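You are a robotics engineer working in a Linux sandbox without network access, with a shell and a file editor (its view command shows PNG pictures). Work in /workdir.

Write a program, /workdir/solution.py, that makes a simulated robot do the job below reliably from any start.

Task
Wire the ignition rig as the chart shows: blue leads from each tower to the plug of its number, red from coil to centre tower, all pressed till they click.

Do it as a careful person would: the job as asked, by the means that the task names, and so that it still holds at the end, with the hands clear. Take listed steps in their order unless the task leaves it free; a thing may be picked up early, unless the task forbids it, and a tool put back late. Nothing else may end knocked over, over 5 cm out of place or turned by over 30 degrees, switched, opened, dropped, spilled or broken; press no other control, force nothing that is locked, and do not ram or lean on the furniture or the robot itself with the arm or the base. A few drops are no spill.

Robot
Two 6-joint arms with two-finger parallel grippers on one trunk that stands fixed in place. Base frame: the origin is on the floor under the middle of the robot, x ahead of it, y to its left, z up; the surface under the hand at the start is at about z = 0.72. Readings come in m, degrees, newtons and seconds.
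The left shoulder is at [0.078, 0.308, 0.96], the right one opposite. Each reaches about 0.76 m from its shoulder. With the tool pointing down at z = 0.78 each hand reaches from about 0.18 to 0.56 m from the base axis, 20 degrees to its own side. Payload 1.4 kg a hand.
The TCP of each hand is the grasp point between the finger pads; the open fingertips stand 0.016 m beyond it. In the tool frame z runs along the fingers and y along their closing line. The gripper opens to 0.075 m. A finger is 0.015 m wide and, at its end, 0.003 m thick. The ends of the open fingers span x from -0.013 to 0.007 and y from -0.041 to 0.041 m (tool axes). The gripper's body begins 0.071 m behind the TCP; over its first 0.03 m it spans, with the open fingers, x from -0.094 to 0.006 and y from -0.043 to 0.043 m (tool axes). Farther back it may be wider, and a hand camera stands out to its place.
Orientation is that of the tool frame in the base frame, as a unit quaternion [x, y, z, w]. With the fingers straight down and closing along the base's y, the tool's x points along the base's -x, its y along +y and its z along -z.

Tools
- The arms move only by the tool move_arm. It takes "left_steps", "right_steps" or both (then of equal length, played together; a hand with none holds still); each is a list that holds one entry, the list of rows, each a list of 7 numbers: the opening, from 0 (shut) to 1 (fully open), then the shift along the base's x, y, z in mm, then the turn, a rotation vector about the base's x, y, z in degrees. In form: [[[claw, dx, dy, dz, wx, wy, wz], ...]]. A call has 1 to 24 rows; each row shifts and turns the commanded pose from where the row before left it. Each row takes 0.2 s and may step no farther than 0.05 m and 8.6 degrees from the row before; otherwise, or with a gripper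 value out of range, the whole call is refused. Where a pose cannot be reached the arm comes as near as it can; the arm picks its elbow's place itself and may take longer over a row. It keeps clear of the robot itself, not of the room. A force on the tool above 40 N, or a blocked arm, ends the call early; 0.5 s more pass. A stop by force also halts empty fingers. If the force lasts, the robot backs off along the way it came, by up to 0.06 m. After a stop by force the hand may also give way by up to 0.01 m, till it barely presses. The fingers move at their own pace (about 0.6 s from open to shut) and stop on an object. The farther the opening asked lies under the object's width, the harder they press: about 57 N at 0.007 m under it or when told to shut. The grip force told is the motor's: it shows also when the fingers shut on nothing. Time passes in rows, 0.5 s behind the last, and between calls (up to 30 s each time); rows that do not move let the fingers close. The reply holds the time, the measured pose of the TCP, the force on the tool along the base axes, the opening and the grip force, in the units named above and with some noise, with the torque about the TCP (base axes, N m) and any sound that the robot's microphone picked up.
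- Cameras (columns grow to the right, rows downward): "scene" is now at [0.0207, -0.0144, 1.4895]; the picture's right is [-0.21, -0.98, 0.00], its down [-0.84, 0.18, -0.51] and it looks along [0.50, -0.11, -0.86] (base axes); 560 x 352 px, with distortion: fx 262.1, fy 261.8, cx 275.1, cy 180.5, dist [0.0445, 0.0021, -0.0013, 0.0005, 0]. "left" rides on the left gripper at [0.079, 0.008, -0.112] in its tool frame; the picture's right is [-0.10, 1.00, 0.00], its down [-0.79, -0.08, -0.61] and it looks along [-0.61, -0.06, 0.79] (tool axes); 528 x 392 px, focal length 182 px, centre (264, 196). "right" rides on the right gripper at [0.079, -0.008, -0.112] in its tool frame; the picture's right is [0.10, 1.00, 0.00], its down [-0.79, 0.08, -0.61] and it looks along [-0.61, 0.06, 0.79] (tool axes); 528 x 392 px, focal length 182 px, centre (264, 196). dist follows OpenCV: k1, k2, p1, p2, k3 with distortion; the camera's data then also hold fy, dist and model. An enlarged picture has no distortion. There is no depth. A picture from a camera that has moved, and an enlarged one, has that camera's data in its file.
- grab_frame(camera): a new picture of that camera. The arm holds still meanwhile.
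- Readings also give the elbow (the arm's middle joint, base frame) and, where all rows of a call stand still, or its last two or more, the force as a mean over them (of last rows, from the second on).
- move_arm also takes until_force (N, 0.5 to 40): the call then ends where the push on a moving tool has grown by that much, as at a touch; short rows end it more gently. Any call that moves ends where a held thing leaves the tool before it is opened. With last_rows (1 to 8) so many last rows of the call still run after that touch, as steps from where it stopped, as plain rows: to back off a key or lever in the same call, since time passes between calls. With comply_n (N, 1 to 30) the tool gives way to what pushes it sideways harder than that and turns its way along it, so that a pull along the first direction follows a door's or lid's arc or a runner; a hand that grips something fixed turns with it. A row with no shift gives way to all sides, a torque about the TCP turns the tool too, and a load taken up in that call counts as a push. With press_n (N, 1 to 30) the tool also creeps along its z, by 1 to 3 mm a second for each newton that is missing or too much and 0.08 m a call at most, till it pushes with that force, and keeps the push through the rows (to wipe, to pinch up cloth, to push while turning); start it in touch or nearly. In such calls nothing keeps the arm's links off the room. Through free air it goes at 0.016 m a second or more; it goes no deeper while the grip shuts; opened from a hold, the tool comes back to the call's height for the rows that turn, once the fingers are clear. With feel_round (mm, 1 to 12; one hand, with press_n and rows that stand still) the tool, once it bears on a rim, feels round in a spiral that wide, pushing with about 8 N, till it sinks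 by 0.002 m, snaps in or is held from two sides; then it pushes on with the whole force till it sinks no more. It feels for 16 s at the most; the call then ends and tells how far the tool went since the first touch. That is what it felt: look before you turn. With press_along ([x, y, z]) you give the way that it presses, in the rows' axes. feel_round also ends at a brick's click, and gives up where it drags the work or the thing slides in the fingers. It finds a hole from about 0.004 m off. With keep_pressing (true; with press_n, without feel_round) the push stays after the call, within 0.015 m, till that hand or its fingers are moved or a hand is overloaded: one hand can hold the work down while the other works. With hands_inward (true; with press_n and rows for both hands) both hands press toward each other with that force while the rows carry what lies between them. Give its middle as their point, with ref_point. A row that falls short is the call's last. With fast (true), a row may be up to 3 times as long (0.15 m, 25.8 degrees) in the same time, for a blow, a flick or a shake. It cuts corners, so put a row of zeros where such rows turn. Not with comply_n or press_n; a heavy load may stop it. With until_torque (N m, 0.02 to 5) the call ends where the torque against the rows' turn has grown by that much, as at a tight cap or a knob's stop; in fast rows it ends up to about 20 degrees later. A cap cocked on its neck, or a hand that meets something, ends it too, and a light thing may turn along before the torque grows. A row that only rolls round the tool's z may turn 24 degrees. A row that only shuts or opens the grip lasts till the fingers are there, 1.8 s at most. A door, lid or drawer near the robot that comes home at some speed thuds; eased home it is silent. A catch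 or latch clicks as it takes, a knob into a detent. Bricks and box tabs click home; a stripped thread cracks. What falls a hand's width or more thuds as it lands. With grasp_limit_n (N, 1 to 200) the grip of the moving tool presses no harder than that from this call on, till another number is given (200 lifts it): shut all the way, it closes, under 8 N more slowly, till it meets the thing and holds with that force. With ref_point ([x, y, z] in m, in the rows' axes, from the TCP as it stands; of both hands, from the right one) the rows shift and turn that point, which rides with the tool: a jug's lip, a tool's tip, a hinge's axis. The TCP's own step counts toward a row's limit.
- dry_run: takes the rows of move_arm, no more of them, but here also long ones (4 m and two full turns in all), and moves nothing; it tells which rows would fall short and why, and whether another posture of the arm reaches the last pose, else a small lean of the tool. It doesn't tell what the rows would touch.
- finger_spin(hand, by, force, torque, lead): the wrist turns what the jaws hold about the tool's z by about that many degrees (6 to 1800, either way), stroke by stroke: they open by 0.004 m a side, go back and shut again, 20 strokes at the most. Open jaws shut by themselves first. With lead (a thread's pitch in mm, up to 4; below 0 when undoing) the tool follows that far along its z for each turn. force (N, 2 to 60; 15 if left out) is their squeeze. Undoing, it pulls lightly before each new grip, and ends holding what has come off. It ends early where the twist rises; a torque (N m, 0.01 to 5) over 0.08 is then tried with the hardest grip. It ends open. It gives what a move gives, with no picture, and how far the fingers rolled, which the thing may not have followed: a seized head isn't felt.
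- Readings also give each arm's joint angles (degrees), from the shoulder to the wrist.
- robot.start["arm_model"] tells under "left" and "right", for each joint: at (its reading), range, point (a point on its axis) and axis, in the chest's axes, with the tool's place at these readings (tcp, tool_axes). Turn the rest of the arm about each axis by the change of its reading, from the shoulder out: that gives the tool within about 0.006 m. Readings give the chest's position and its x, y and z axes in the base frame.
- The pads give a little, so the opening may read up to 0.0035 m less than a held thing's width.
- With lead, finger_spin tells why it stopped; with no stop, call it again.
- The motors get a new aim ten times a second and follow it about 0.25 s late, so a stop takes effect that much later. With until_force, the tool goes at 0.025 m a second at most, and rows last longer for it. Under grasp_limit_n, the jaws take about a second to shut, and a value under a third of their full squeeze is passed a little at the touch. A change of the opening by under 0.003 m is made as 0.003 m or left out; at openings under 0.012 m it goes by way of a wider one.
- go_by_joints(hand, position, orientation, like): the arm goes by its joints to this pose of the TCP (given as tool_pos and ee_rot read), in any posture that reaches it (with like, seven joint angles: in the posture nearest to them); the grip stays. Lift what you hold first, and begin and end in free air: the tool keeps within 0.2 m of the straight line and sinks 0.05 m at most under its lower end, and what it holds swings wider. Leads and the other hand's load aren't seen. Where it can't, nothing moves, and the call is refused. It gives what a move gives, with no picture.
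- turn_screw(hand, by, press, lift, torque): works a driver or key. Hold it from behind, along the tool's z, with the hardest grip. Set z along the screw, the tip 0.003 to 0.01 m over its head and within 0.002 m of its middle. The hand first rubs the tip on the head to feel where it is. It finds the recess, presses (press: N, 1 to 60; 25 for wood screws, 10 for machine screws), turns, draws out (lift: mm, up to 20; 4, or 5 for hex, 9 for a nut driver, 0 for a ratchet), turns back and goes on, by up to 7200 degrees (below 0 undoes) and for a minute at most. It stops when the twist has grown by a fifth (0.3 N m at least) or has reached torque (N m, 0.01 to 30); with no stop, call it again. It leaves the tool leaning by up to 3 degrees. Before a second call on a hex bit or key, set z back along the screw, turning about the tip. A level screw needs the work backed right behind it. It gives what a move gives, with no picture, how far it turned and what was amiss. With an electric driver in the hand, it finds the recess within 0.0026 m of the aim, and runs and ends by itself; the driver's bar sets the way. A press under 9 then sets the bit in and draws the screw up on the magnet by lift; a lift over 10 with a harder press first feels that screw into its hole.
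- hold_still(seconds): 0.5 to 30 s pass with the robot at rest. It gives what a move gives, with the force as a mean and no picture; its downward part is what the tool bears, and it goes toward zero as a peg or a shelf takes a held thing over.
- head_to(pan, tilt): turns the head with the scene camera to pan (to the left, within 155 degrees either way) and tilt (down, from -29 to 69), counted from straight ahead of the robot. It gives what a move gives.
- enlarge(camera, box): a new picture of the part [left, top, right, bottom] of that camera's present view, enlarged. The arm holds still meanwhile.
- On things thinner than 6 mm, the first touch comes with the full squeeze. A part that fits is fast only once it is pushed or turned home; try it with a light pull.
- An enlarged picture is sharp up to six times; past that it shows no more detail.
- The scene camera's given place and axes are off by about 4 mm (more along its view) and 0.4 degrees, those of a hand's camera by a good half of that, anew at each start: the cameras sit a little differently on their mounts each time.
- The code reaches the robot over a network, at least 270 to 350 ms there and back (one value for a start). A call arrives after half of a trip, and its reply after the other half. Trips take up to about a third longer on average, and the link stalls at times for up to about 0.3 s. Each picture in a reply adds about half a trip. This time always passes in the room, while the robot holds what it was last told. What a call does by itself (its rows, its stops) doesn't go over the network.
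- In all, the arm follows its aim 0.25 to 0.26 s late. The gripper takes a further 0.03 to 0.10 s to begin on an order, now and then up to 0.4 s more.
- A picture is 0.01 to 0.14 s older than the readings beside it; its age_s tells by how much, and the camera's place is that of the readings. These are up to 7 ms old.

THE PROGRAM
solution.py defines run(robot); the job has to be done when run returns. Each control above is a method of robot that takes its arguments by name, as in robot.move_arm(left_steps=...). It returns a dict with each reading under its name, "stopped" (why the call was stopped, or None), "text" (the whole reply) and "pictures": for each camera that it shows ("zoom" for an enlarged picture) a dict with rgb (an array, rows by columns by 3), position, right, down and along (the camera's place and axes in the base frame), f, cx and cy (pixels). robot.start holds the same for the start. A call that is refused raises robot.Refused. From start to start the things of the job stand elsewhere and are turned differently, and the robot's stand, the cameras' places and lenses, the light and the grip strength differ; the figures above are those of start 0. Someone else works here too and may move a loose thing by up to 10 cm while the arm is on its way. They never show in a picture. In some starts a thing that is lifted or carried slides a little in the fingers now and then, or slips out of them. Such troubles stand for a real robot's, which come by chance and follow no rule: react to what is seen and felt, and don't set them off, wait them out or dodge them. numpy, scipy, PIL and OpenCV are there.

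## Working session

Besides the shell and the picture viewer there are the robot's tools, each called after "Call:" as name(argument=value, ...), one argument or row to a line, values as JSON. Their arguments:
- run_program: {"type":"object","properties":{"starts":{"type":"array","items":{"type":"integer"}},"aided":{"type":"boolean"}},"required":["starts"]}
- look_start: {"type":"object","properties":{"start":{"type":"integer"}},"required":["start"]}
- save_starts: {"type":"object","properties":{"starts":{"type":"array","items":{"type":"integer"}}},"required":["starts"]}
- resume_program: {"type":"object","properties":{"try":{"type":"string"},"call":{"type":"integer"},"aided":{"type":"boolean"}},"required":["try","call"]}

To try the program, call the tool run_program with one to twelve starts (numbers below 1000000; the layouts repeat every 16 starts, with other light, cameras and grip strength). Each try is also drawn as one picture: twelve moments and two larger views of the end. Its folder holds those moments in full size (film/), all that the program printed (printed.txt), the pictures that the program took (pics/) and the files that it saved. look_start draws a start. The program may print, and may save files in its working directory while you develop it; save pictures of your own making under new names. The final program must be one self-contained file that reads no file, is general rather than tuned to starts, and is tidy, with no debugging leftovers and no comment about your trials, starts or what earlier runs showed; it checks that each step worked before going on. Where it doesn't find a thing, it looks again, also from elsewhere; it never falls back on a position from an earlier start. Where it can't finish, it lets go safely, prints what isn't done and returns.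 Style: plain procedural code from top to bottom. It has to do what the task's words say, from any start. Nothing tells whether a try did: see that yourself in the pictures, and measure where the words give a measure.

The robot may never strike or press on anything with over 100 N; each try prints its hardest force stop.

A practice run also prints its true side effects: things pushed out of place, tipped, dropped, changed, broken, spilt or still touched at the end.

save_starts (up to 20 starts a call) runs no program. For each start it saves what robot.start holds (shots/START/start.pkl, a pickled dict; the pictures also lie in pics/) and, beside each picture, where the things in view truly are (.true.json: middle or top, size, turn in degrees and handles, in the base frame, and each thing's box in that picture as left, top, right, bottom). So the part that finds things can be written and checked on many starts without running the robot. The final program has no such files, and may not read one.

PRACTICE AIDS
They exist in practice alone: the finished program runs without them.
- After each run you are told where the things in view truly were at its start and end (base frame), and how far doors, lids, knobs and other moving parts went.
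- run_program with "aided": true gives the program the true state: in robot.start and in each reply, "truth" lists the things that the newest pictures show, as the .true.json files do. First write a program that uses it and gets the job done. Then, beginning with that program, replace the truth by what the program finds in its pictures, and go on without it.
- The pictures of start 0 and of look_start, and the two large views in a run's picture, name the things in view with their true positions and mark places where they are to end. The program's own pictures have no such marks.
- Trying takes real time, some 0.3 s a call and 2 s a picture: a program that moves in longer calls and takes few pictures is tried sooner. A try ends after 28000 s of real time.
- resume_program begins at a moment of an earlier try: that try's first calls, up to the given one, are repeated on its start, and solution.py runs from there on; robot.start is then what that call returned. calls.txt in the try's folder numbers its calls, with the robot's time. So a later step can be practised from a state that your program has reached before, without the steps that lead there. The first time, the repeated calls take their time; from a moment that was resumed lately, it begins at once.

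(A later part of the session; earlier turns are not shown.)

```bash
cd /workdir && cat src/p1_head.py src/p2_cam.py
```

```text
"""Wire the ignition rig: six blue leads from tower to plug, the red one from coil to centre tower.

For each lead one hand lifts it off the bench by its cable. The other hand takes a dangling boot
along its pin, the first hand then takes the second boot likewise, and each hand presses its boot
into its socket. Lengths are in metres and angles in radians unless said otherwise.
"""
from itertools import permutations
from types import SimpleNamespace

import cv2
import numpy as np
from scipy import ndimage
from scipy.optimize import least_squares
from scipy.spatial import cKDTree
from scipy.spatial.transform import Rotation

cv2.setNumThreads(1)

# ---------------------------------------------------------------- the robot

SIDE = {"left": 1.0, "right": -1.0}
OTHER = {"left": "right", "right": "left"}
JOINT_LOW = np.radians([-100, -88, 22, -88, 2, -118])
JOINT_HIGH = np.radians([100, 118, 170, 88, 178, 118])
TCP_FROM_WRIST = np.array([0.044, 0.0, 0.1663])
FULL_OPENING = 0.075
UP = np.array([0.0, 0.0, 1.0])
# Balls that wrap a finger: x, y (outward from its pad), z, radius.
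FINGER_BALLS = np.array([
    [0.001, 0.0015, 0.0125, 0.0037], [-0.004, 0.0015, 0.0125, 0.0037],
    [0.001, 0.003, 0.004, 0.005], [-0.008, 0.003, 0.004, 0.005],
    [0.000, 0.004, -0.007, 0.007], [-0.013, 0.004, -0.007, 0.007],
    [-0.002, 0.006, -0.021, 0.009], [-0.020, 0.006, -0.021, 0.009],
    [-0.005, 0.009, -0.038, 0.012], [-0.033, 0.009, -0.038, 0.012],
    [-0.008, 0.012, -0.058, 0.015], [-0.041, 0.012, -0.058, 0.015], [-0.074, 0.012, -0.062, 0.015]])
# Balls that wrap the gripper's body, its motors, the camera and its bracket (tool frame).
HAND_BALLS = np.array(
    [[x, y, -0.085, 0.018] for x in (-0.009, -0.044, -0.079) for y in (-0.028, 0.0, 0.028)]
    + [[-0.044, 0.0, z, 0.034] for z in (-0.115, -0.145, -0.175)]
    + [[0.088, 0.0, -0.123, 0.021], [0.052, 0.0, -0.126, 0.013], [0.018, 0.0, -0.126, 0.013]])

# ---------------------------------------------------------------- the bench, in the rig's frame
# The origin is on the floor under the cap's middle and x points at the coil.

TABLE_Z = 0.72
SOCKETS = {"centre tower": (0.0, 0.0, 0.845), "coil": (0.118, 0.0, 0.833)}
for _place, _number in enumerate((1, 4, 2, 5, 3, 6)):  # the firing order, clockwise
    _angle = np.radians(-30 - 60 * _place)
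    SOCKETS["tower %d" % _number] = (0.042 * np.cos(_angle), 0.042 * np.sin(_angle), 0.825)
    SOCKETS["plug %d" % _number] = (0.075 - 0.075 * ((_number - 1) % 3), -0.12 if _number < 4 else 0.12, 0.789)
SOCKETS = {name: np.array(place) for name, place in SOCKETS.items()}
RACK_HOLES = np.array([[x, y, 0.742] for x in (-0.109, 0.211)
                       for y in (0.301, 0.263, 0.225, 0.187, -0.187, -0.225, -0.263)])
LANDMARKS = np.vstack([list(SOCKETS.values()), RACK_HOLES])
TABLE = (-0.167, 0.55, -0.335, 1.3)
# Boxes (x from, x to, y from, y to, top) and upright cylinders (x, y, radius, top).
BOXES = np.array([
    TABLE + (TABLE_Z,), (-0.12, 0.152, -0.15, 0.15, 0.728),
    (-0.112, 0.098, 0.098, 0.142, 0.762), (-0.112, 0.098, -0.142, -0.098, 0.762),
    (-0.122, -0.096, 0.171, 0.317, 0.742), (0.198, 0.224, 0.171, 0.317, 0.742),
    (-0.122, -0.096, -0.279, -0.171, 0.742), (0.198, 0.224, -0.279, -0.171, 0.742),
    (-0.092, -0.05, -0.02, 0.02, 0.765),
    (-0.12, 0.18, 0.355, 0.48, 0.725), (-0.11, 0.17, 0.37, 0.47, 0.76),
    (-0.14, 0.18, 0.5, 1.3, 0.85), (0.19, 0.55, 0.45, 1.3, 0.93), (0.27, 0.55, 0.47, 1.3, 1.1)])
CYLINDERS = np.array([(0.0, 0.0, 0.06, 0.798), (0.0, 0.0, 0.045, 0.806), (0.118, 0.0, 0.027, 0.812)]
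                     + [(x, y, 0.0095, z) for x, y, z in SOCKETS.values()])
CHART_LEAN = 0.22
CHART_HEIGHT = 0.34

S = SimpleNamespace()  # all that the program knows about the present run


# ---------------------------------------------------------------- geometry

def unit(v):
    v = np.asarray(v, float)
    return v / np.maximum(np.linalg.norm(v, axis=-1, keepdims=True), 1e-12)


def norm(v):
    return np.linalg.norm(v, axis=-1)


def dot(a, b):
    return (np.asarray(a) * b).sum(-1)


def turn(axis, angle):
    """Rotation matrices about the coordinate axis 0, 1 or 2."""
    angle = np.asarray(angle, float)
    i, j = (axis + 1) % 3, (axis + 2) % 3
    R = np.zeros(angle.shape + (3, 3))
    R[..., axis, axis] = 1
    R[..., i, i] = R[..., j, j] = np.cos(angle)
    R[..., j, i] = np.sin(angle)
    R[..., i, j] = -R[..., j, i]
    return R


def rotation(vector):
    return Rotation.from_rotvec(vector).as_matrix()


def rotvec(R):
    return Rotation.from_matrix(R).as_rotvec()


def pose(R, p):
    R, p = np.asarray(R, float), np.asarray(p, float)
    T = np.zeros(np.broadcast_shapes(R.shape[:-2], p.shape[:-1]) + (4, 4))
    T[..., :3, :3], T[..., :3, 3], T[..., 3, 3] = R, p, 1
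    return T


def frame(z, x, p):
    """Pose at p with the given z axis and with its x axis as near to x as can be."""
    z = unit(z)
    x = unit(x - dot(x, z)[..., None] * z)
    x, z = np.broadcast_arrays(x, z)
    return pose(np.stack([x, np.cross(z, x), z], -1), p)


def inverse(T):
    R = np.swapaxes(T[..., :3, :3], -1, -2)
    return pose(R, -(R @ T[..., :3, 3:])[..., 0])


def carry(T, points):
    """Points given in the frame T, expressed in the frame that T is given in."""
    points = np.asarray(points, float)
    if points.ndim == 1:
        return T[..., :3, :3] @ points + T[..., :3, 3]
    return points @ np.swapaxes(T[..., :3, :3], -1, -2) + T[..., None, :3, 3]


def shifted(T, shift):
    return pose(T[..., :3, :3], T[..., :3, 3] + shift)


def nudge(six):
    return pose(rotation(six[3:]), six[:3])


def heading(angle):
    return np.stack([np.cos(angle), np.sin(angle), np.zeros_like(angle)], -1)


def arm_chain(hand, q):
    """Tool pose, and the places of shoulder, elbow, wrist and wrist motor, for joint angles q."""
    s = SIDE[hand]
    R = turn(2, -s * q[..., 0])
    shoulder = np.array([0.06, 0.3 * s, 0.96]) + R @ [0.02, 0, 0]
    R = R @ turn(1, q[..., 1])
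    elbow = shoulder + R @ [0, 0, 0.264]
    R = R @ turn(1, q[..., 2] - np.pi / 2)
    wrist = elbow + R @ [0.245, 0, 0.06]
    R = R @ turn(1, q[..., 3])
    centre = wrist + R @ [0.074, 0, 0]
    motor = centre + R @ [0, 0, 0.05]
    R = R @ turn(2, s * (q[..., 4] - np.pi / 2)) @ turn(0, -s * q[..., 5]) @ turn(1, np.pi / 2)
    return pose(R, centre + R @ TCP_FROM_WRIST), shoulder, elbow, wrist, motor


def forward(hand, q):
    return arm_chain(hand, q)[0]


def gravity_load(hand, q):
    """Rough torques (N m) that the arm's own weight puts on its joints."""
    T, _, elbow, wrist, motor = arm_chain(hand, q[..., None, :] + 1e-4 * np.eye(7, 6))
    energy = 9.8 * (1.25 * elbow + 0.7 * wrist + 0.35 * motor + carry(T, [-0.024, 0, -0.12]))[..., 2]
    return (energy[..., 6:] - energy[..., :6]) / 1e-4


def joints_for(hand, T):
    """Joint angles that put the tool at T; NaN where it is out of reach."""
    s = SIDE[hand]
    R = T[..., :3, :3]
    w = T[..., :3, 3] - R @ TCP_FROM_WRIST - [0.06, 0.3 * s, 0.96]
    bearing = np.arctan2(w[..., 1], w[..., 0])
    M = turn(2, -bearing) @ R @ turn(1, -np.pi / 2)
    yaw = np.arcsin(np.clip(M[..., 1, 0], -1, 1))
    pitch = np.arctan2(-M[..., 2, 0], M[..., 0, 0])
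    roll = np.arctan2(-M[..., 1, 2], M[..., 1, 1])
    out = np.hypot(w[..., 0], w[..., 1]) - 0.02 - 0.074 * np.cos(pitch)
    up = w[..., 2] + 0.074 * np.sin(pitch)
    upper, fore = 0.264, np.hypot(0.245, 0.06)
    c = (out ** 2 + up ** 2 - upper ** 2 - fore ** 2) / (2 * upper * fore)
    bend = np.arccos(np.where(np.abs(c) <= 1, c, np.nan))
    q2 = np.arctan2(out, up) - np.arctan2(fore * np.sin(bend), upper + fore * np.cos(bend))
    q3 = bend + np.arctan2(0.06, 0.245)
    return np.stack([-s * bearing, q2, q3, pitch - q2 - q3 + np.pi / 2, np.pi / 2 + s * yaw, -s * roll], -1)


def joint_room(hand, q):
    """How far the true joint angles q are from the nearest end stop; negative where out of reach."""
    read = q - S.calibration[OFFSETS[hand]]
    return np.nan_to_num(np.minimum(read - JOINT_LOW, JOINT_HIGH - read).min(-1), nan=-9.0)


# ---------------------------------------------------------------- clearances

def hand_balls(opening):
    finger = FINGER_BALLS + [0, opening / 2, 0, 0]
    return np.vstack([finger, finger * [1, -1, 1, 1], HAND_BALLS])


def arm_balls(hand, q, opening):
    """Centres and radii of balls that wrap hand and arm; the fingers come first."""
    T, shoulder, elbow, wrist, motor = arm_chain(hand, q)
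    balls = hand_balls(opening)
    links = [motor, wrist] + [elbow + t * (wrist - elbow) for t in (0.75, 0.5, 0.25, 0.0)]
    links += [shoulder + t * (elbow - shoulder) for t in (0.7, 0.4)]
    centres = np.concatenate([carry(T, balls[:, :3]), np.stack(links, -2)], -2)
    return centres, np.r_[balls[:, 3], 0.042, 0.048, 0.045, 0.045, 0.05, 0.06, 0.05, 0.05]


def box_distance(dx, dy, dz):
    outside = np.sqrt(np.maximum(dx, 0) ** 2 + np.maximum(dy, 0) ** 2 + np.maximum(dz, 0) ** 2)
    return outside + np.minimum(np.maximum(np.maximum(dx, dy), dz), 0)


def bench_distance(points):
    """Signed distance from base-frame points to the bench and all that stands on it."""
    x, y, z = np.moveaxis(to_rig(points).astype(np.float32), -1, 0)
    d = np.full(x.shape, 1.0, np.float32)
    for x0, x1, y0, y1, top in BOXES.astype(np.float32):
        d = np.minimum(d, box_distance(np.maximum(x0 - x, x - x1), np.maximum(y0 - y, y - y1), z - top))
    near = (np.abs(x - 0.02) < 0.22) & (np.abs(y) < 0.22) & (z < 0.96)
    xn, yn, zn = x[near][:, None], y[near][:, None], z[near][:, None]
    posts = np.vstack([CYLINDERS] + [np.r_[SOCKETS[name][:2], 0.009, SOCKETS[name][2] + 0.025] for name in S.plugged])
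    radial = np.hypot(xn - posts[:, 0], yn - posts[:, 1]) - posts[:, 2]
    d[near] = np.minimum(d[near], box_distance(radial, -1.0, zn - posts[:, 3]).min(-1))
    cx, cy, yaw, half = S.chart
    ahead = (x - cx) * np.cos(yaw) + (y - cy) * np.sin(yaw)
    aside = (y - cy) * np.cos(yaw) - (x - cx) * np.sin(yaw)
    front = (z - TABLE_Z) * np.sin(CHART_LEAN) - ahead * np.cos(CHART_LEAN)
    return np.minimum(d, box_distance(front, np.abs(aside) - half, z - TABLE_Z - CHART_HEIGHT))


def trunk_distance(points):
    """Signed distance to the plate that carries the arms and to the camera's mast."""
    x, y, z = np.moveaxis(points, -1, 0)
    plate = box_distance(np.abs(x - 0.035) - 0.12, np.abs(y) - 0.41, np.abs(z - 0.86) - 0.04)
    return np.minimum(plate, np.hypot(x + 0.03, y) - 0.08)


def room_gaps(hand, q, opening):
    """Gap between each ball of the arm and the fixed things."""
    centres, radii = arm_balls(hand, q, opening)
    d = np.minimum(bench_distance(centres), trunk_distance(centres)) - radii
    d[..., -2:] = np.maximum(d[..., -2:], 0.05)
    own = norm(centres[..., :-8, None, :] - centres[..., None, -2:, :]).min(-1) - radii[:-8] - 0.045
    d[..., :-8] = np.minimum(d[..., :-8], own)
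    return d


def arms_gap(hand, q, opening, other_q, other_opening):
    """Smallest gap between the two arms."""
    a, ra = arm_balls(hand, q, opening)
    b, rb = arm_balls(OTHER[hand], other_q, other_opening)
    square = dot(a, a)[..., :, None] + dot(b, b)[..., None, :] - 2 * a @ np.swapaxes(b, -1, -2)
    return (np.sqrt(np.maximum(square, 0)) - ra[:, None] - rb).min((-1, -2))


def sight_gap(eye, target, centres, radii):
    """By how much the balls miss the line of sight from eye to target."""
    eye, span = np.asarray(eye)[..., None, :], (np.asarray(target) - eye)[..., None, :]
    t = np.clip(dot(centres - eye, span) / dot(span, span), 0, 1)
    return (norm(centres - eye - t[..., None] * span) - radii).min(-1)


# ---------------------------------------------------------------- cameras and calibration
# The calibration holds the rig's place (x, y, z, yaw), the scene camera's mounting error, and for
# each arm its joints' offsets, how they give under load, and its camera's mounting error.

SCENE_PART = slice(4, 10)
OFFSETS = {"left": slice(10, 16), "right": slice(28, 34)}
GIVE = {"left": slice(16, 22), "right": slice(34, 40)}
MOUNT_PART = {"left": slice(22, 28), "right": slice(40, 46)}
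USUAL_GIVE = np.array([0.0, 0.0012, 0.001, 0.006, 0.009, 0.005])
CALIBRATION_SPREAD = np.r_[0.05, 0.05, 0.002, 0.1, 0.004, 0.004, 0.006, [0.006] * 3,
                           np.tile(np.r_[[0.011] * 3, [0.03] * 3, 0.4 * USUAL_GIVE + 1e-5, [0.0025] * 3, [0.004] * 3], 2)]
SCENE_PLAY = np.r_[[0.0002] * 3, [0.0003] * 3]
JOINT_PLAY = np.array([0.003, 0.002, 0.002, 0.0026, 0.0026, 0.003])
MOUNT = {hand: frame([-0.6094, -0.06 * s, 0.7906], np.array([-0.098 * s, 0.9952, 0.0]), [0.0795, 0.0078 * s, -0.1116])
         for hand, s in SIDE.items()}


def rig_pose(calibration=None):
    c = S.calibration if calibration is None else calibration
    return pose(turn(2, c[3]), c[:3])


def to_rig(points):
    T = rig_pose()
    return (points - T[:3, 3]) @ T[:3, :3]


def socket_place(name):
    return carry(rig_pose(), SOCKETS[name])


def mount(hand, calibration=None):
    c = S.calibration if calibration is None else calibration
    return MOUNT[hand] @ nudge(c[MOUNT_PART[hand]])


def joint_error(hand, load, calibration):
    return calibration[OFFSETS[hand]] + (USUAL_GIVE + calibration[GIVE[hand]]) * load


def camera_pose(view, calibration, play=np.zeros(6)):
    if view.camera == "scene":
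        return view.told @ nudge(calibration[SCENE_PART] + play)
    q = view.joints + joint_error(view.camera, view.load, calibration) + play
    return forward(view.camera, q) @ mount(view.camera, calibration)


def make_view(camera, picture):
    """A picture with its camera's data; view.T is the calibrated pose of the camera."""
    told = frame(picture["along"], np.asarray(picture["right"], float), picture["position"])
    view = SimpleNamespace(camera=camera, rgb=np.asarray(picture["rgb"]), told=told, f=picture["f"],
                           centre=np.array([picture["cx"], picture["cy"]], float))
    view.size = np.array(view.rgb.shape[1::-1])
    view.slack = 0.0012 if camera == "scene" else 0.003
    if camera != "scene":
        view.joints = joints_for(camera, told @ inverse(MOUNT[camera]))
        view.load = gravity_load(camera, view.joints)
    view.T = camera_pose(view, S.calibration)
    return view


def project(view, points, T=None):
    T = view.T if T is None else T
    local = (np.asarray(points, float) - T[:3, 3]) @ T[:3, :3]
    return view.centre + view.f * local[..., :2] / np.maximum(local[..., 2:], 1e-3)


def depth(view, points):
    return (points - view.T[:3, 3]) @ view.T[:3, 2]


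def rays(view, pixels):
    flat = (np.asarray(pixels, float) - view.centre) / view.f
    return unit(np.concatenate([flat, np.ones(flat.shape[:-1] + (1,))], -1) @ view.T[:3, :3].T)


def at_height(view, pixels, z):
    d = rays(view, pixels)
    return view.T[:3, 3] + d * (z - view.T[2, 3]) / np.minimum(d[..., 2:], -1e-3)


def inside(view, pixels, border=0):
    return ((pixels >= border) & (pixels <= view.size - 1 - border)).all(-1)


def sample(image, pixels, outside=0.0):
    """Bilinear samples of a float32 image at an array of pixel positions."""
    flat = np.asarray(pixels, np.float32).reshape(-1, 2)
    count = len(flat)
    flat = np.vstack([flat, np.zeros((1024 - count % 1024, 2), np.float32)]).reshape(-1, 1024, 2)
    got = cv2.remap(image, flat, None, cv2.INTER_LINEAR, borderValue=(outside,) * 4)
    return got.reshape((-1,) + image.shape[2:])[:count].reshape(np.shape(pixels)[:-1] + image.shape[2:])


def camera_now(camera):
    if camera == "scene":
        return S.scene.told @ nudge(S.calibration[SCENE_PART])
    return tool(camera) @ mount(camera)


def look(camera, points, margin, most=6.0):
    """An enlarged picture that holds the points with a margin around them."""
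    whole = S.scene if camera == "scene" else S.hand_view
    points = np.reshape(points, (-1, 3))
    T = camera_now(camera)
    pixels = np.clip(project(whole, points, T), 0, whole.size)
    pad = margin * whole.f / np.maximum((points - T[:3, 3]) @ T[:3, 2], 0.05)[:, None]
    low, high = (pixels - pad).min(0), (pixels + pad).max(0)
    size = whole.size * np.clip(((high - low) / whole.size).max(), 1 / most, 1.0)
    corner = np.clip((low + high - size) / 2, 0, whole.size - size)
    box = [int(round(v)) for v in np.r_[corner, corner + size]]
    return make_view(camera, call("enlarge", camera=camera, box=box)["pictures"]["zoom"])


def dark_holes(view):
    """Dark ellipses in a picture, as rows of x, y and longer diameter in pixels."""
    grey = cv2.GaussianBlur(view.rgb.max(2).astype(np.float32), (0, 0), 0.6)
    groups = []
    for level in (28, 36, 46, 58, 72, 88, 105, 125, 150, 175):
        contours, tree = cv2.findContours((grey < level).astype(np.uint8), cv2.RETR_CCOMP, cv2.CHAIN_APPROX_NONE)
        for k, contour in enumerate(contours):
            if tree[0, k, 3] >= 0 or not 8 <= len(contour) <= 330:
                continue
            (x, y), (a, b), _ = cv2.fitEllipse(contour)
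            if not (min(a, b) >= max(3, 0.3 * max(a, b)) and 0.9 < cv2.contourArea(contour) / (np.pi * a * b / 4) < 1.1):
                continue
            same = [g for g in groups if abs(g[0][0] - x) + abs(g[0][1] - y) < 0.3 * g[0][2] + 1]
            if same:
                same[0].append((x, y, max(a, b) + 1))
            else:
                groups.append([(x, y, max(a, b) + 1)])
    return np.array([g[len(g) // 2] for g in groups if len(g) >= 2]).reshape(-1, 3)


def pair_up(pixels, holes, tolerance):
    """Indices of the expected pixels that have a hole near them, and of those holes."""
    d = norm(pixels[:, None] - holes[None, :, :2])
    near = np.flatnonzero(d.min(1) < tolerance)
    return near, d.argmin(1)[near]


def slopes(function, x, step=1e-5):
    value = function(x)
    return value, np.stack([(function(x + step * e) - value) / step for e in np.eye(len(x))], -1)


def update_calibration(measure, noise, extra_spread):
    """Iterated Kalman update; measure(calibration, extra) gives residuals that should vanish."""
    count = len(S.calibration)
    prior = np.r_[S.calibration, 0 * extra_spread]
    P = np.diag(np.r_[np.zeros(count), extra_spread ** 2])
    P[:count, :count] = S.covariance
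    x = prior.copy()
    for _ in range(3):
        r, J = slopes(lambda v: measure(v[:count], v[count:]), x)
        innovation = J @ P @ J.T + noise ** 2 * np.eye(len(r))
        gain = np.linalg.solve(innovation, J @ P).T
        surprise = J @ (x - prior) - r
        x = prior + gain @ surprise
    if surprise @ np.linalg.solve(innovation, surprise) > 4 * len(r) + 40:
        return None
    S.calibration = x[:count]
    P = (P - gain @ J @ P)[:count, :count]
    S.covariance = (P + P.T) / 2
    return x[count:]


def register(view, search=0.02, least=5):
    """Match the rig's holes in a picture, refine the calibration and pin the picture's pose to the rig."""
    holes = dark_holes(view)
    marks = carry(rig_pose(), LANDMARKS)
    expected = project(view, marks)
    if len(holes) < least:
        return False
    best = (np.array([], int),) * 2
    for k in np.flatnonzero(inside(view, expected, -search * view.f)):
        for hole in holes[norm(holes[:, :2] - expected[k]) < search * view.f]:
            seen, aimed = rays(view, hole[:2]), rays(view, expected[k])
            for roll in (0.0,) if search < 0.05 else (0.0, -0.03, 0.03, -0.06, 0.06):
                T = pose(rotation(np.cross(seen, aimed) + roll * aimed) @ view.T[:3, :3], view.T[:3, 3])
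                pairs = pair_up(project(view, marks, T), holes, min(0.015, search / 2) * view.f)
                if len(pairs[0]) > len(best[0]):
                    best = pairs
    i, j = best
    leeway = search * np.r_[[0.1] * 3, [0.5] * 3]
    for tolerance in (0.01 * view.f + 1, 0.003 * view.f + 1, 1.2):
        if len(i) < least:
            return False
        fit = least_squares(lambda e: np.r_[(project(view, marks[i], view.T @ nudge(e)) - holes[j, :2]).ravel() / 0.4,
                                            e / leeway], np.zeros(6), loss="soft_l1", x_scale=0.01)
        i, j = pair_up(project(view, marks, view.T @ nudge(fit.x)), holes, tolerance)
    if len(i) < least:
        return False

    def measure(calibration, play):
        T = camera_pose(view, calibration, play)
        return (project(view, carry(rig_pose(calibration), LANDMARKS[i]), T) - holes[j, :2]).ravel()

    play = update_calibration(measure, 0.35, SCENE_PLAY if view.camera == "scene" else JOINT_PLAY)
    if play is not None:
        view.T, view.slack = camera_pose(view, S.calibration, play), 0.0008
    return play is not None


def rig_guess(view):
    """The rig's x, y and yaw that explain the most holes of a scene picture, and how many they are."""
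    holes = dark_holes(view)
    towers = np.array([place for name, place in SOCKETS.items() if name.startswith("tower")])
    tops = at_height(view, holes[:, :2], towers[0, 2])
    best = (0, None)
    for a, b in permutations(range(len(holes)), 2):
        seen = tops[b] - tops[a]
        if a > b or norm(seen) > 0.09:
            continue
        for m, n in permutations(range(6), 2):
            known = towers[n] - towers[m]
            if abs(norm(seen) - norm(known)) < 0.003:
                yaw = (np.arctan2(seen[1], seen[0]) - np.arctan2(known[1], known[0]) + np.pi) % (2 * np.pi) - np.pi
                place = np.r_[(tops[a] - turn(2, yaw) @ towers[m])[:2], 0.0, yaw]
                count = len(pair_up(project(view, carry(rig_pose(place), LANDMARKS)), holes, 0.007 * view.f)[0])
                if count > best[0] and abs(yaw) < np.pi / 2:
                    best = (count, place)
    return best


def find_rig():
    """Find the rig by its brown cap and the pattern of its holes, and aim the head at it."""
    pan, tilt = S.last["head pan, tilt"]
    for aim in ((pan, tilt), (0, 58), (35, 55), (-35, 55)):
        point_head(*aim)
        view = S.scene
        r, g, b = np.moveaxis(view.rgb.astype(np.float32), -1, 0)
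        places = at_height(view, np.stack(np.meshgrid(*map(np.arange, view.size)), -1), 0.8)
        brown = (r > 1.6 * g) & (r > 1.7 * b) & (r > 40) & (norm(places[..., :2] - [0.3, 0]) < 0.45)
        density = cv2.GaussianBlur(brown.astype(np.float32), (0, 0), 0.025 * view.f)
        for _ in range(3):
            cap = places[np.unravel_index(density.argmax(), density.shape)]
            density[norm(places - cap) < 0.1] = 0
            close = look("scene", cap, 0.15)
            count, place = rig_guess(close)
            if count < 10:
                continue
            S.calibration[:4] = place
            middle = carry(rig_pose(), [0.03, 0.02, 0.85]) - view.T[:3, 3]
            point_head(np.degrees(np.arctan2(middle[1], middle[0])), np.degrees(np.arctan2(-middle[2], norm(middle[:2]))))
            if register(look("scene", carry(rig_pose(), LANDMARKS[:14]), 0.025), 0.03, 8):
                register(look("scene", carry(rig_pose(), LANDMARKS), 0.025))
                return True
    return False


def point_head(pan, tilt):
    call("head_to", pan=float(pan), tilt=float(np.clip(tilt, -29, 69)))
    S.scene = make_view("scene", call("grab_frame", camera="scene")["pictures"]["scene"])


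def viewing_poses(hand, target, near, far, count=6000):
    """Random joint angles, clear of everything, from which the hand's camera sees the target past its fingers."""
    away = S.random.normal(size=(count, 3)) * [1, 1, 0.7] + [0, 0, 1.2]
    eye = target + unit(away) * S.random.uniform(near, far, (count, 1))
    sight = frame(target - eye, heading(S.random.uniform(0, 2 * np.pi, count)), eye)
    sight = sight @ pose(turn(0, -S.random.uniform(0.15, 0.55, count)), np.zeros(3))
    q = joints_for(hand, sight @ inverse(mount(hand)))
    q = q[(joint_room(hand, q) > 0.08) & (unit(away)[:, 2] > 0.55)][:400]
    clear = room_gaps(hand, q, FULL_OPENING).min(-1) > 0.055
    return q[clear & (arms_gap(hand, q, FULL_OPENING, joints(OTHER[hand]), FULL_OPENING) > 0.05)]


def calibrate_arm(hand):
    """Look at the rig from postures that differ as much as they can."""
    target = carry(rig_pose(), [0.02, 0.0, 0.81])
    options = viewing_poses(hand, target, 0.22, 0.4)
    visited, good = [joints(hand)], 0
    for _ in range(10):
        if good >= 6 or not len(options):
            break
        novelty = np.min([norm((options - q) * [1, 1, 1, 1, 1, 0.7]) for q in visited], 0)
        q = options[novelty.argmax()]
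        visited.append(q)
        if travel({hand: q}):
            view = look(hand, carry(rig_pose(), LANDMARKS[:14]), 0.03)
            good += register(view, 0.16 if good < 2 else 0.06, 7)
    return good >= 3
```

```bash
cd /workdir && cat src/p3_move.py src/p4_see.py
```

```text
# ---------------------------------------------------------------- moving

USUAL_REST = np.radians([-40.0, -20.0, 100.0, 60.0, 90.0, 0.0])


def call(name, **arguments):
    reply = getattr(S.robot, name)(**arguments)
    if "time_s" in reply:
        S.last = reply
    return reply


def read_pose(hand):
    return pose(Rotation.from_quat(S.last[hand + "_ee_rot"]).as_matrix(), S.last[hand + "_tool_pos"])


def joints(hand):
    """The true joint angles of an arm."""
    q = joints_for(hand, read_pose(hand))
    if np.isnan(q).any():
        q = np.radians(S.last[hand + "_joint angles"])[[0, 1, 3, 4, 5, 6]]
    return q + joint_error(hand, gravity_load(hand, q), S.calibration)


def tool(hand):
    """The true pose of a hand's tool."""
    return forward(hand, joints(hand))


def opening(hand):
    return S.last[hand + "_opening"]


def as_read(hand, q):
    """The tool's pose as the robot reads it at the true joint angles q."""
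    return forward(hand, q - joint_error(hand, gravity_load(hand, q - S.calibration[OFFSETS[hand]]), S.calibration))


def play(paths, origin=None, **options):
    """Send each hand through its list of poses (as read), one to a row. Gives the reason for a stop, or None.

    The rows start from the measured pose, or from origin where the robot is known to aim elsewhere.
    """
    length = max(len(path) for path in paths.values())
    steps = {}
    for hand, path in paths.items():
        poses = np.array([read_pose(hand) if origin is None else origin] + list(path) + [path[-1]] * (length - len(path)))
        shifts = np.diff(poses[:, :3, 3], axis=0) * 1000
        turns = np.degrees(rotvec(poses[1:, :3, :3] @ np.swapaxes(poses[:-1, :3, :3], -1, -2)))
        claw = np.full((length, 1), np.clip(S.claw[hand] / FULL_OPENING, 0, 1))
        steps[hand + "_steps"] = np.hstack([claw, shifts, turns]).round(4).tolist()
    for first in range(0, length, 24):
        reply = call("move_arm", **{key: [rows[first:first + 24]] for key, rows in steps.items()}, **options)
        if reply["stopped"]:
            return reply["stopped"]
    return None


def stay(hand, rows=1, **options):
    return play({hand: [read_pose(hand)] * rows}, **options)


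def wait(seconds):
    call("hold_still", seconds=max(0.5, seconds))


def set_grip(hand, width, **options):
    S.claw[hand] = width
    stay(hand, **options)


def eased(count):
    """Fractions of a way for so many rows, slow at both ends."""
    t = np.arange(1, count + 1) / count
    return 0.4 * t + 0.6 * t * t * (3 - 2 * t)


def between(A, B, fractions):
    """Poses on the straight way from A to B."""
    t = np.asarray(fractions)[:, None]
    return pose(rotation(t * rotvec(B[:3, :3] @ A[:3, :3].T)) @ A[:3, :3], A[:3, 3] + t * (B[:3, 3] - A[:3, 3]))


def glide(goals, speed=0.1, **options):
    """Move the tools in straight lines to true poses."""
    ways = {hand: (read_pose(hand), as_read(hand, joints_for(hand, T))) for hand, T in goals.items()}
    if any(np.isnan(B).any() for _, B in ways.values()):
        return "out of reach"
    count = max(max(norm(B[:3, 3] - A[:3, 3]) / (0.2 * speed), norm(rotvec(B[:3, :3] @ A[:3, :3].T)) / min(0.1, 1.2 * speed))
                for A, B in ways.values())
    return play({hand: between(A, B, eased(int(count) + 1)) for hand, (A, B) in ways.items()}, **options)


def settle(hand, T, point=np.zeros(3), tolerance=0.001, tries=4):
    """Correct the aim until a point of the tool has come to rest where the true pose T has it."""
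    goal = as_read(hand, joints_for(hand, T))
    if np.isnan(goal).any():
        return False
    for attempt in range(tries + 1):
        now = read_pose(hand)
        shift, twist = carry(goal, point) - carry(now, point), rotvec(goal[:3, :3] @ now[:3, :3].T)
        if norm(shift) < tolerance and norm(twist) < 0.035:
            return True
        if attempt == tries or norm(shift) > 0.03 or norm(twist) > 0.25:
            return False
        R = rotation(0.5 * twist) @ now[:3, :3]
        if play({hand: [pose(R, carry(now, point) + 0.7 * shift - R @ point)]}):
            return False


def reach_for(hand, q, places):
    """The joint angles q with shoulder and elbow changed so that the TCP comes to the places."""
    q = q.copy()
    for _ in range(4):
        p = forward(hand, q[:, None] + 1e-4 * np.eye(4, 6) * [1, 1, 1, 0, 0, 0])[..., :3, 3]
        J = (p[:, :3] - p[:, 3:]) / 1e-4
        q[:, :3] += np.linalg.solve(J @ np.swapaxes(J, 1, 2) + 1e-4 * np.eye(3), J @ (places - p[:, 3])[..., None])[..., 0]
    return q


def way_points(way, step, straight):
    """Configurations of both arms (rows of 2 x 6 angles) on a way through the given ones."""
    pieces = [np.linspace(a, b, int(np.abs(b - a).max() / step) + 2) for a, b in zip(way, way[1:])]
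    for piece in pieces if straight else []:
        for k, hand in enumerate(SIDE):
            piece[:, k] = reach_for(hand, piece[:, k], np.linspace(*forward(hand, piece[[0, -1], k])[:, :3, 3], len(piece)))
    return np.concatenate([pieces[0][:1]] + [piece[1:] for piece in pieces])


def strand_gap(hand, q, width):
    """Gap between an arm and the cables that are already plugged."""
    if not len(S.strands):
        return np.ones(q.shape[:-1])
    centres, radii = arm_balls(hand, q, width)
    return (cKDTree(S.strands).query(centres, distance_upper_bound=0.12)[0].clip(max=1) - radii).min(-1)


def way_gap(way, moving, extra):
    """How far a way of both arms keeps from trouble, beyond what its two ends allow."""
    q = way_points(way, 0.07, extra is not None)
    width = {hand: max(opening(hand), S.claw[hand]) for hand in SIDE}
    gaps = [arms_gap("left", q[:, 0], width["left"], q[:, 1], width["right"]) - 0.025]
    for k, hand in enumerate(SIDE):
        if hand in moving:
            gaps.append(room_gaps(hand, q[:, k], width[hand]).min(-1) - 0.035)
            gaps.append(strand_gap(hand, q[:, k], width[hand]) - 0.02)
            gaps.append(0.2 * np.minimum(joint_room(hand, q[:, k]), q[:, k, 2] - 0.3) - 0.005)
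    if extra:
        gaps += list(extra(dict(zip(SIDE, (q[:, 0], q[:, 1])))))
    gone = np.r_[0, np.cumsum(np.abs(np.diff(q, axis=0)).max((1, 2)))]
    worst = 0.0
    for gap in gaps:
        allowed = np.minimum(0, np.minimum(gap[0] + 0.05 * gone, gap[-1] + 0.05 * (gone[-1] - gone)))
        worst = min(worst, (gap - allowed + 0.004).min())
    return worst


def travel(goals, speed=0.2, extra=None):
    """Move to true joint angles on a way that keeps clear of things.

    With a load, extra(q) gives its gaps, and the TCPs go in straight pieces.
    """
    start = np.array([joints(hand) for hand in SIDE])
    end = np.array([goals.get(hand, start[k]) for k, hand in enumerate(SIDE)])
    free = np.array([[hand in goals] for hand in SIDE])
    best = (way_gap([start, end], goals, extra), [start, end])
    for attempt in range(120):
        if best[0] >= 0 or (attempt >= 50 and best[0] > -0.01):
            break
        spread = 0.1 + 0.006 * (attempt % 60)
        if len(best[1]) > 2 and attempt % 2:
            vias = [q + free * S.random.normal(0, 0.1, (2, 6)) for q in best[1][1:-1]]
        else:
            vias = [start + t * (end - start) + free * (S.random.normal(0, spread, (2, 6)) - [0, spread, spread / 2, 0, 0, 0])
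                    for t in ((0.5,) if attempt % 60 < 14 else (0.2, 0.8))]
        way = [start] + [np.clip(q, JOINT_LOW + 0.1, JOINT_HIGH - 0.1) * free + start * ~free for q in vias] + [end]
        gap = way_gap(way, goals, extra)
        if gap > best[0]:
            best = (gap, way)
    if best[0] < -0.015:
        return False
    q = way_points(best[1], 0.005, extra is not None)
    poses = {hand: as_read(hand, q[:, k]) for k, hand in enumerate(SIDE) if hand in goals}
    cost = np.max([np.maximum(norm(np.diff(T[:, :3, 3], axis=0)) / (0.2 * min(speed, 0.17)),
                              norm(rotvec(T[1:, :3, :3] @ np.swapaxes(T[:-1, :3, :3], -1, -2))) / min(0.1, 0.8 * speed))
                   for T in poses.values()], 0)
    cost = np.r_[0, np.cumsum(cost)]
    rows = np.minimum(np.searchsorted(cost, eased(int(cost[-1]) + 2) * cost[-1] - 1e-9), len(q) - 1)
    return not play({hand: T[rows] for hand, T in poses.items()})


def choose_rests():
    """For each arm a high posture that leaves the scene camera a free view of the bench."""
    bench = carry(rig_pose(), [[x, y, 0.73] for x in (-0.14, 0.05, 0.3) for y in np.arange(-0.33, 0.4, 0.06)])
    for hand in SIDE:
        q = np.clip(USUAL_REST + S.random.normal(0, 0.3, (400, 6)) * [1.3, 0.6, 1, 1, 0.5, 0], JOINT_LOW + 0.15, JOINT_HIGH - 0.15)
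        q = q[(room_gaps(hand, q, FULL_OPENING).min(-1) > 0.045) & (q[:, 1] > -0.65)]
        centres, radii = arm_balls(hand, q, FULL_OPENING)
        gap = sight_gap(camera_now("scene")[:3, 3], bench, centres[:, None], radii).min(-1)
        S.rest[hand] = q[(np.minimum(gap, 0.02) - 0.02 * norm(q - USUAL_REST)).argmax()]


def rest(*hands):
    return all([travel({hand: S.rest[hand]}) for hand in hands if norm(joints(hand) - S.rest[hand]) > 0.1])


def begin(robot):
    S.robot, S.last = robot, robot.start
    S.random = np.random.default_rng(0)
    S.calibration = np.zeros(len(CALIBRATION_SPREAD))
    S.calibration[0] = 0.5
    S.covariance = np.diag(CALIBRATION_SPREAD ** 2)
    S.claw = {hand: FULL_OPENING for hand in SIDE}
    S.rest = {hand: USUAL_REST for hand in SIDE}
    S.hand_view = make_view("left", robot.start["pictures"]["left"])
    S.chart = (0.23, 0.0, 0.0, 0.3)
    S.plugged = {}
    S.strands = np.zeros((0, 3))


# ---------------------------------------------------------------- seeing boots
# A boot's frame has its origin in the middle of the barrel, z along the pin and the tail toward -x.

PIN_TIP = np.array([0.0, 0.0, 0.028])
PIN_MIDDLE = np.array([0.0, 0.0, 0.020])
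TAIL_END = np.array([-0.023, 0.0, -0.0045])
BARREL_BASE = 0.012
BODY, BRASS, CABLE = range(3)


def rings(axis, through, profile):
    """Points on circles about a line along a coordinate axis; the profile lists station and radius."""
    a = np.linspace(0, 2 * np.pi, 24, endpoint=False)
    points = [np.roll(np.c_[0 * a + station, r * np.cos(a), r * np.sin(a)], axis, 1) for station, r in profile]
    return np.vstack(points) + through


# Each part: its colour, its surface, and how many points mark its outline.
BOOT_PARTS = (
    (BODY, rings(2, 0, [(-0.012, 0.007), (-0.009, 0.0085), (0.0105, 0.0085), (0.012, 0.008)]), 40),
    (BODY, rings(0, TAIL_END * UP, [(0.0, 0.0062), (-0.008, 0.006), (-0.023, 0.0044)]), 28),
    (BRASS, rings(2, 0, [(0.012, 0.0028), (0.0265, 0.0028), (0.028, 0.0018)]), 36),
    (CABLE, rings(0, TAIL_END * UP, [(-0.023, 0.0029), (-0.029, 0.0029)]), 16))
OUTLINE_COLOUR = np.concatenate([[colour] * count for colour, _, count in BOOT_PARTS])


def spread_directions(count):
    k = np.arange(count) + 0.5
    z = 1 - 2 * k / count
    return heading(2.399963 * k) * np.sqrt(1 - z * z)[:, None] + z[:, None] * UP


def colours(view):
    """How blue, how red, how brassy and how dark each pixel is."""
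    if not hasattr(view, "colours"):
        r, g, b = np.moveaxis(np.log(cv2.GaussianBlur(view.rgb.astype(np.float32), (0, 0), 0.7) + 6), -1, 0)
        view.colours = {
            "blue": np.clip((b - r - 0.3) / 0.5, 0, 1) * np.clip((b - g - 0.12) / 0.12, 0, 1),
            "red": np.clip((r - g - 0.25) / 0.55, 0, 1) * np.clip((b - g + 0.2 * (r - g) + 0.04) / 0.08, 0, 1),
            "brass": np.clip((g - b - 0.2) / 0.35, 0, 1) * np.clip((0.55 * (g - b) - (r - g) + 0.04) / 0.08, 0, 1),
            "dark": np.clip((5.2 - np.maximum(np.maximum(r, g), b)) / 0.7, 0, 3)}
    return view.colours


def boot_outline(sight):
    """Points on a boot's outline as seen along sight, their outward normals, and which of them show."""
    across = frame(sight, np.roll(sight, 1) * [1, -2, 3] + 0.01, np.zeros(3))[:3, :2]
    canvas = np.full((160, 160), -1, np.int16)
    points, normals = [], []
    for k in sorted(range(4), key=lambda k: -[0, 0, sight[2], -sight[0]][k]):
        hull = cv2.convexHull((BOOT_PARTS[k][1] @ across * 2000 + 80).astype(np.float32))
        cv2.fillConvexPoly(canvas, (hull * 16).astype(np.int32), BOOT_PARTS[k][0], shift=4)
    for _, surface, count in BOOT_PARTS:
        loop = surface[cv2.convexHull((surface @ across * 2000).astype(np.float32), returnPoints=False)[:, 0]]
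        loop = np.vstack([loop, loop[:1]])
        gone = np.r_[0, np.cumsum(norm(np.diff(loop @ across, axis=0)))]
        at = (np.arange(count) + 0.5) / count * gone[-1]
        points.append(np.stack([np.interp(at, gone, c) for c in loop.T], -1))
        normals.append(unit(np.cross(np.diff(loop, axis=0)[np.searchsorted(gone, at) - 1], sight)))
    points, normals = np.vstack(points), np.vstack(normals)
    within, beyond = (canvas[tuple(np.rint((points + d * normals) @ across * 2000 + 80).astype(int).T[::-1])]
                      for d in (-0.0008, 0.0008))
    cut_end = (points[:, 0] < -0.0285)
    return points, normals, (within == OUTLINE_COLOUR) & (beyond != OUTLINE_COLOUR) & ~cut_end


SIGHTS = spread_directions(400)
OUTLINES = [np.array(part) for part in zip(*map(boot_outline, SIGHTS))]


def outline_match(view, colour, poses, outline, reach):
    """For each pose and outline point, how clearly the picture changes colour there (at most 1)."""
    maps = colours(view)
    layers = np.dstack([maps["dark" if colour == "blue" else "red"], maps["brass"], maps[colour]])
    points, normals, shown = outline
    local = (inverse(view.T) @ poses).astype(np.float32)
    values = []
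    for d in (-min(reach, 0.002), reach):
        p = (points + d * normals).astype(np.float32) @ np.swapaxes(local[:, :3, :3], 1, 2) + local[:, None, :3, 3]
        pixels = view.centre.astype(np.float32) + view.f * p[..., :2] / np.maximum(p[..., 2:], 0.01)
        values.append(sample(layers, pixels, np.nan)[:, np.arange(len(OUTLINE_COLOUR)), OUTLINE_COLOUR])
    return np.nan_to_num(np.clip(np.minimum(values[0] - values[1], 2 * values[0] - 0.4), -0.3, 1)) * shown


def rough_boot(views, colour, pin):
    """The pose that fits best among those with the pin's middle at the given place."""
    axes = spread_directions(260)
    poses = frame(axes, -UP, np.zeros(3))[:, None] @ pose(turn(2, np.radians(np.arange(-180, 180, 18))), np.zeros(3))
    poses = poses.reshape(-1, 4, 4)
    poses = shifted(poses, pin - carry(poses, PIN_MIDDLE))
    for keep in (1200, 300, 1):
        views = views[1:] + views[:1]
        score = 0
        for view in views[:1] if keep > 1000 else views:
            nearest = (unit(pin - view.T[:3, 3]) @ poses[:, :3, :3] @ SIGHTS.T).argmax(1)
            score = score + outline_match(view, colour, poses, [part[nearest] for part in OUTLINES], 0.003).sum(1)
        poses = poses[np.argsort(-score)[:keep]]
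    return poses[0]


def fit_boot(views, colour, start, spread, trust=None):
    """Refine a boot's pose; the first view counts as exact and the others may be off a little.

    Spread is how far to search along and about the boot's own axes, and trust how far it may stray.
    Gives the pose and, for each view, the share of the outline that was found.
    """
    slack = np.repeat([0.0015 if view.camera == views[0].camera else 0.003 for view in views[1:]], 3)
    trust = np.r_[np.full(6, 9.0) if trust is None else trust, slack]
    mean, covariance = np.zeros(len(trust)), np.diag(np.r_[spread, slack] ** 2)
    for reach in np.geomspace(0.003, 0.0006, 14):
        tries = S.random.multivariate_normal(mean, covariance, 260, method="cholesky")
        tries[0] = mean
        poses = start @ pose(rotation(tries[:, 3:6]), tries[:, :3])
        score, shares = -0.7 * dot(tries / trust, tries / trust), []
        for k, view in enumerate(views):
            outline = boot_outline(unit(poses[0, :3, 3] - view.T[:3, 3]) @ poses[0, :3, :3])
            moved = shifted(poses, tries[:, 3 + 3 * k:6 + 3 * k] * (k > 0))
            match = outline_match(view, colour, moved, outline, max(reach, 1.3 * depth(view, start[:3, 3]) / view.f)).sum(1)
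            score = score + match
            shares.append(match[0] / outline[2].sum())
        best = tries[np.argsort(-score)[:26]]
        covariance = 0.35 * covariance + 0.65 * (best - mean).T @ (best - mean) / len(best)
        mean = best.mean(0)
    return start @ nudge(mean[:6]), np.array(shares)
```

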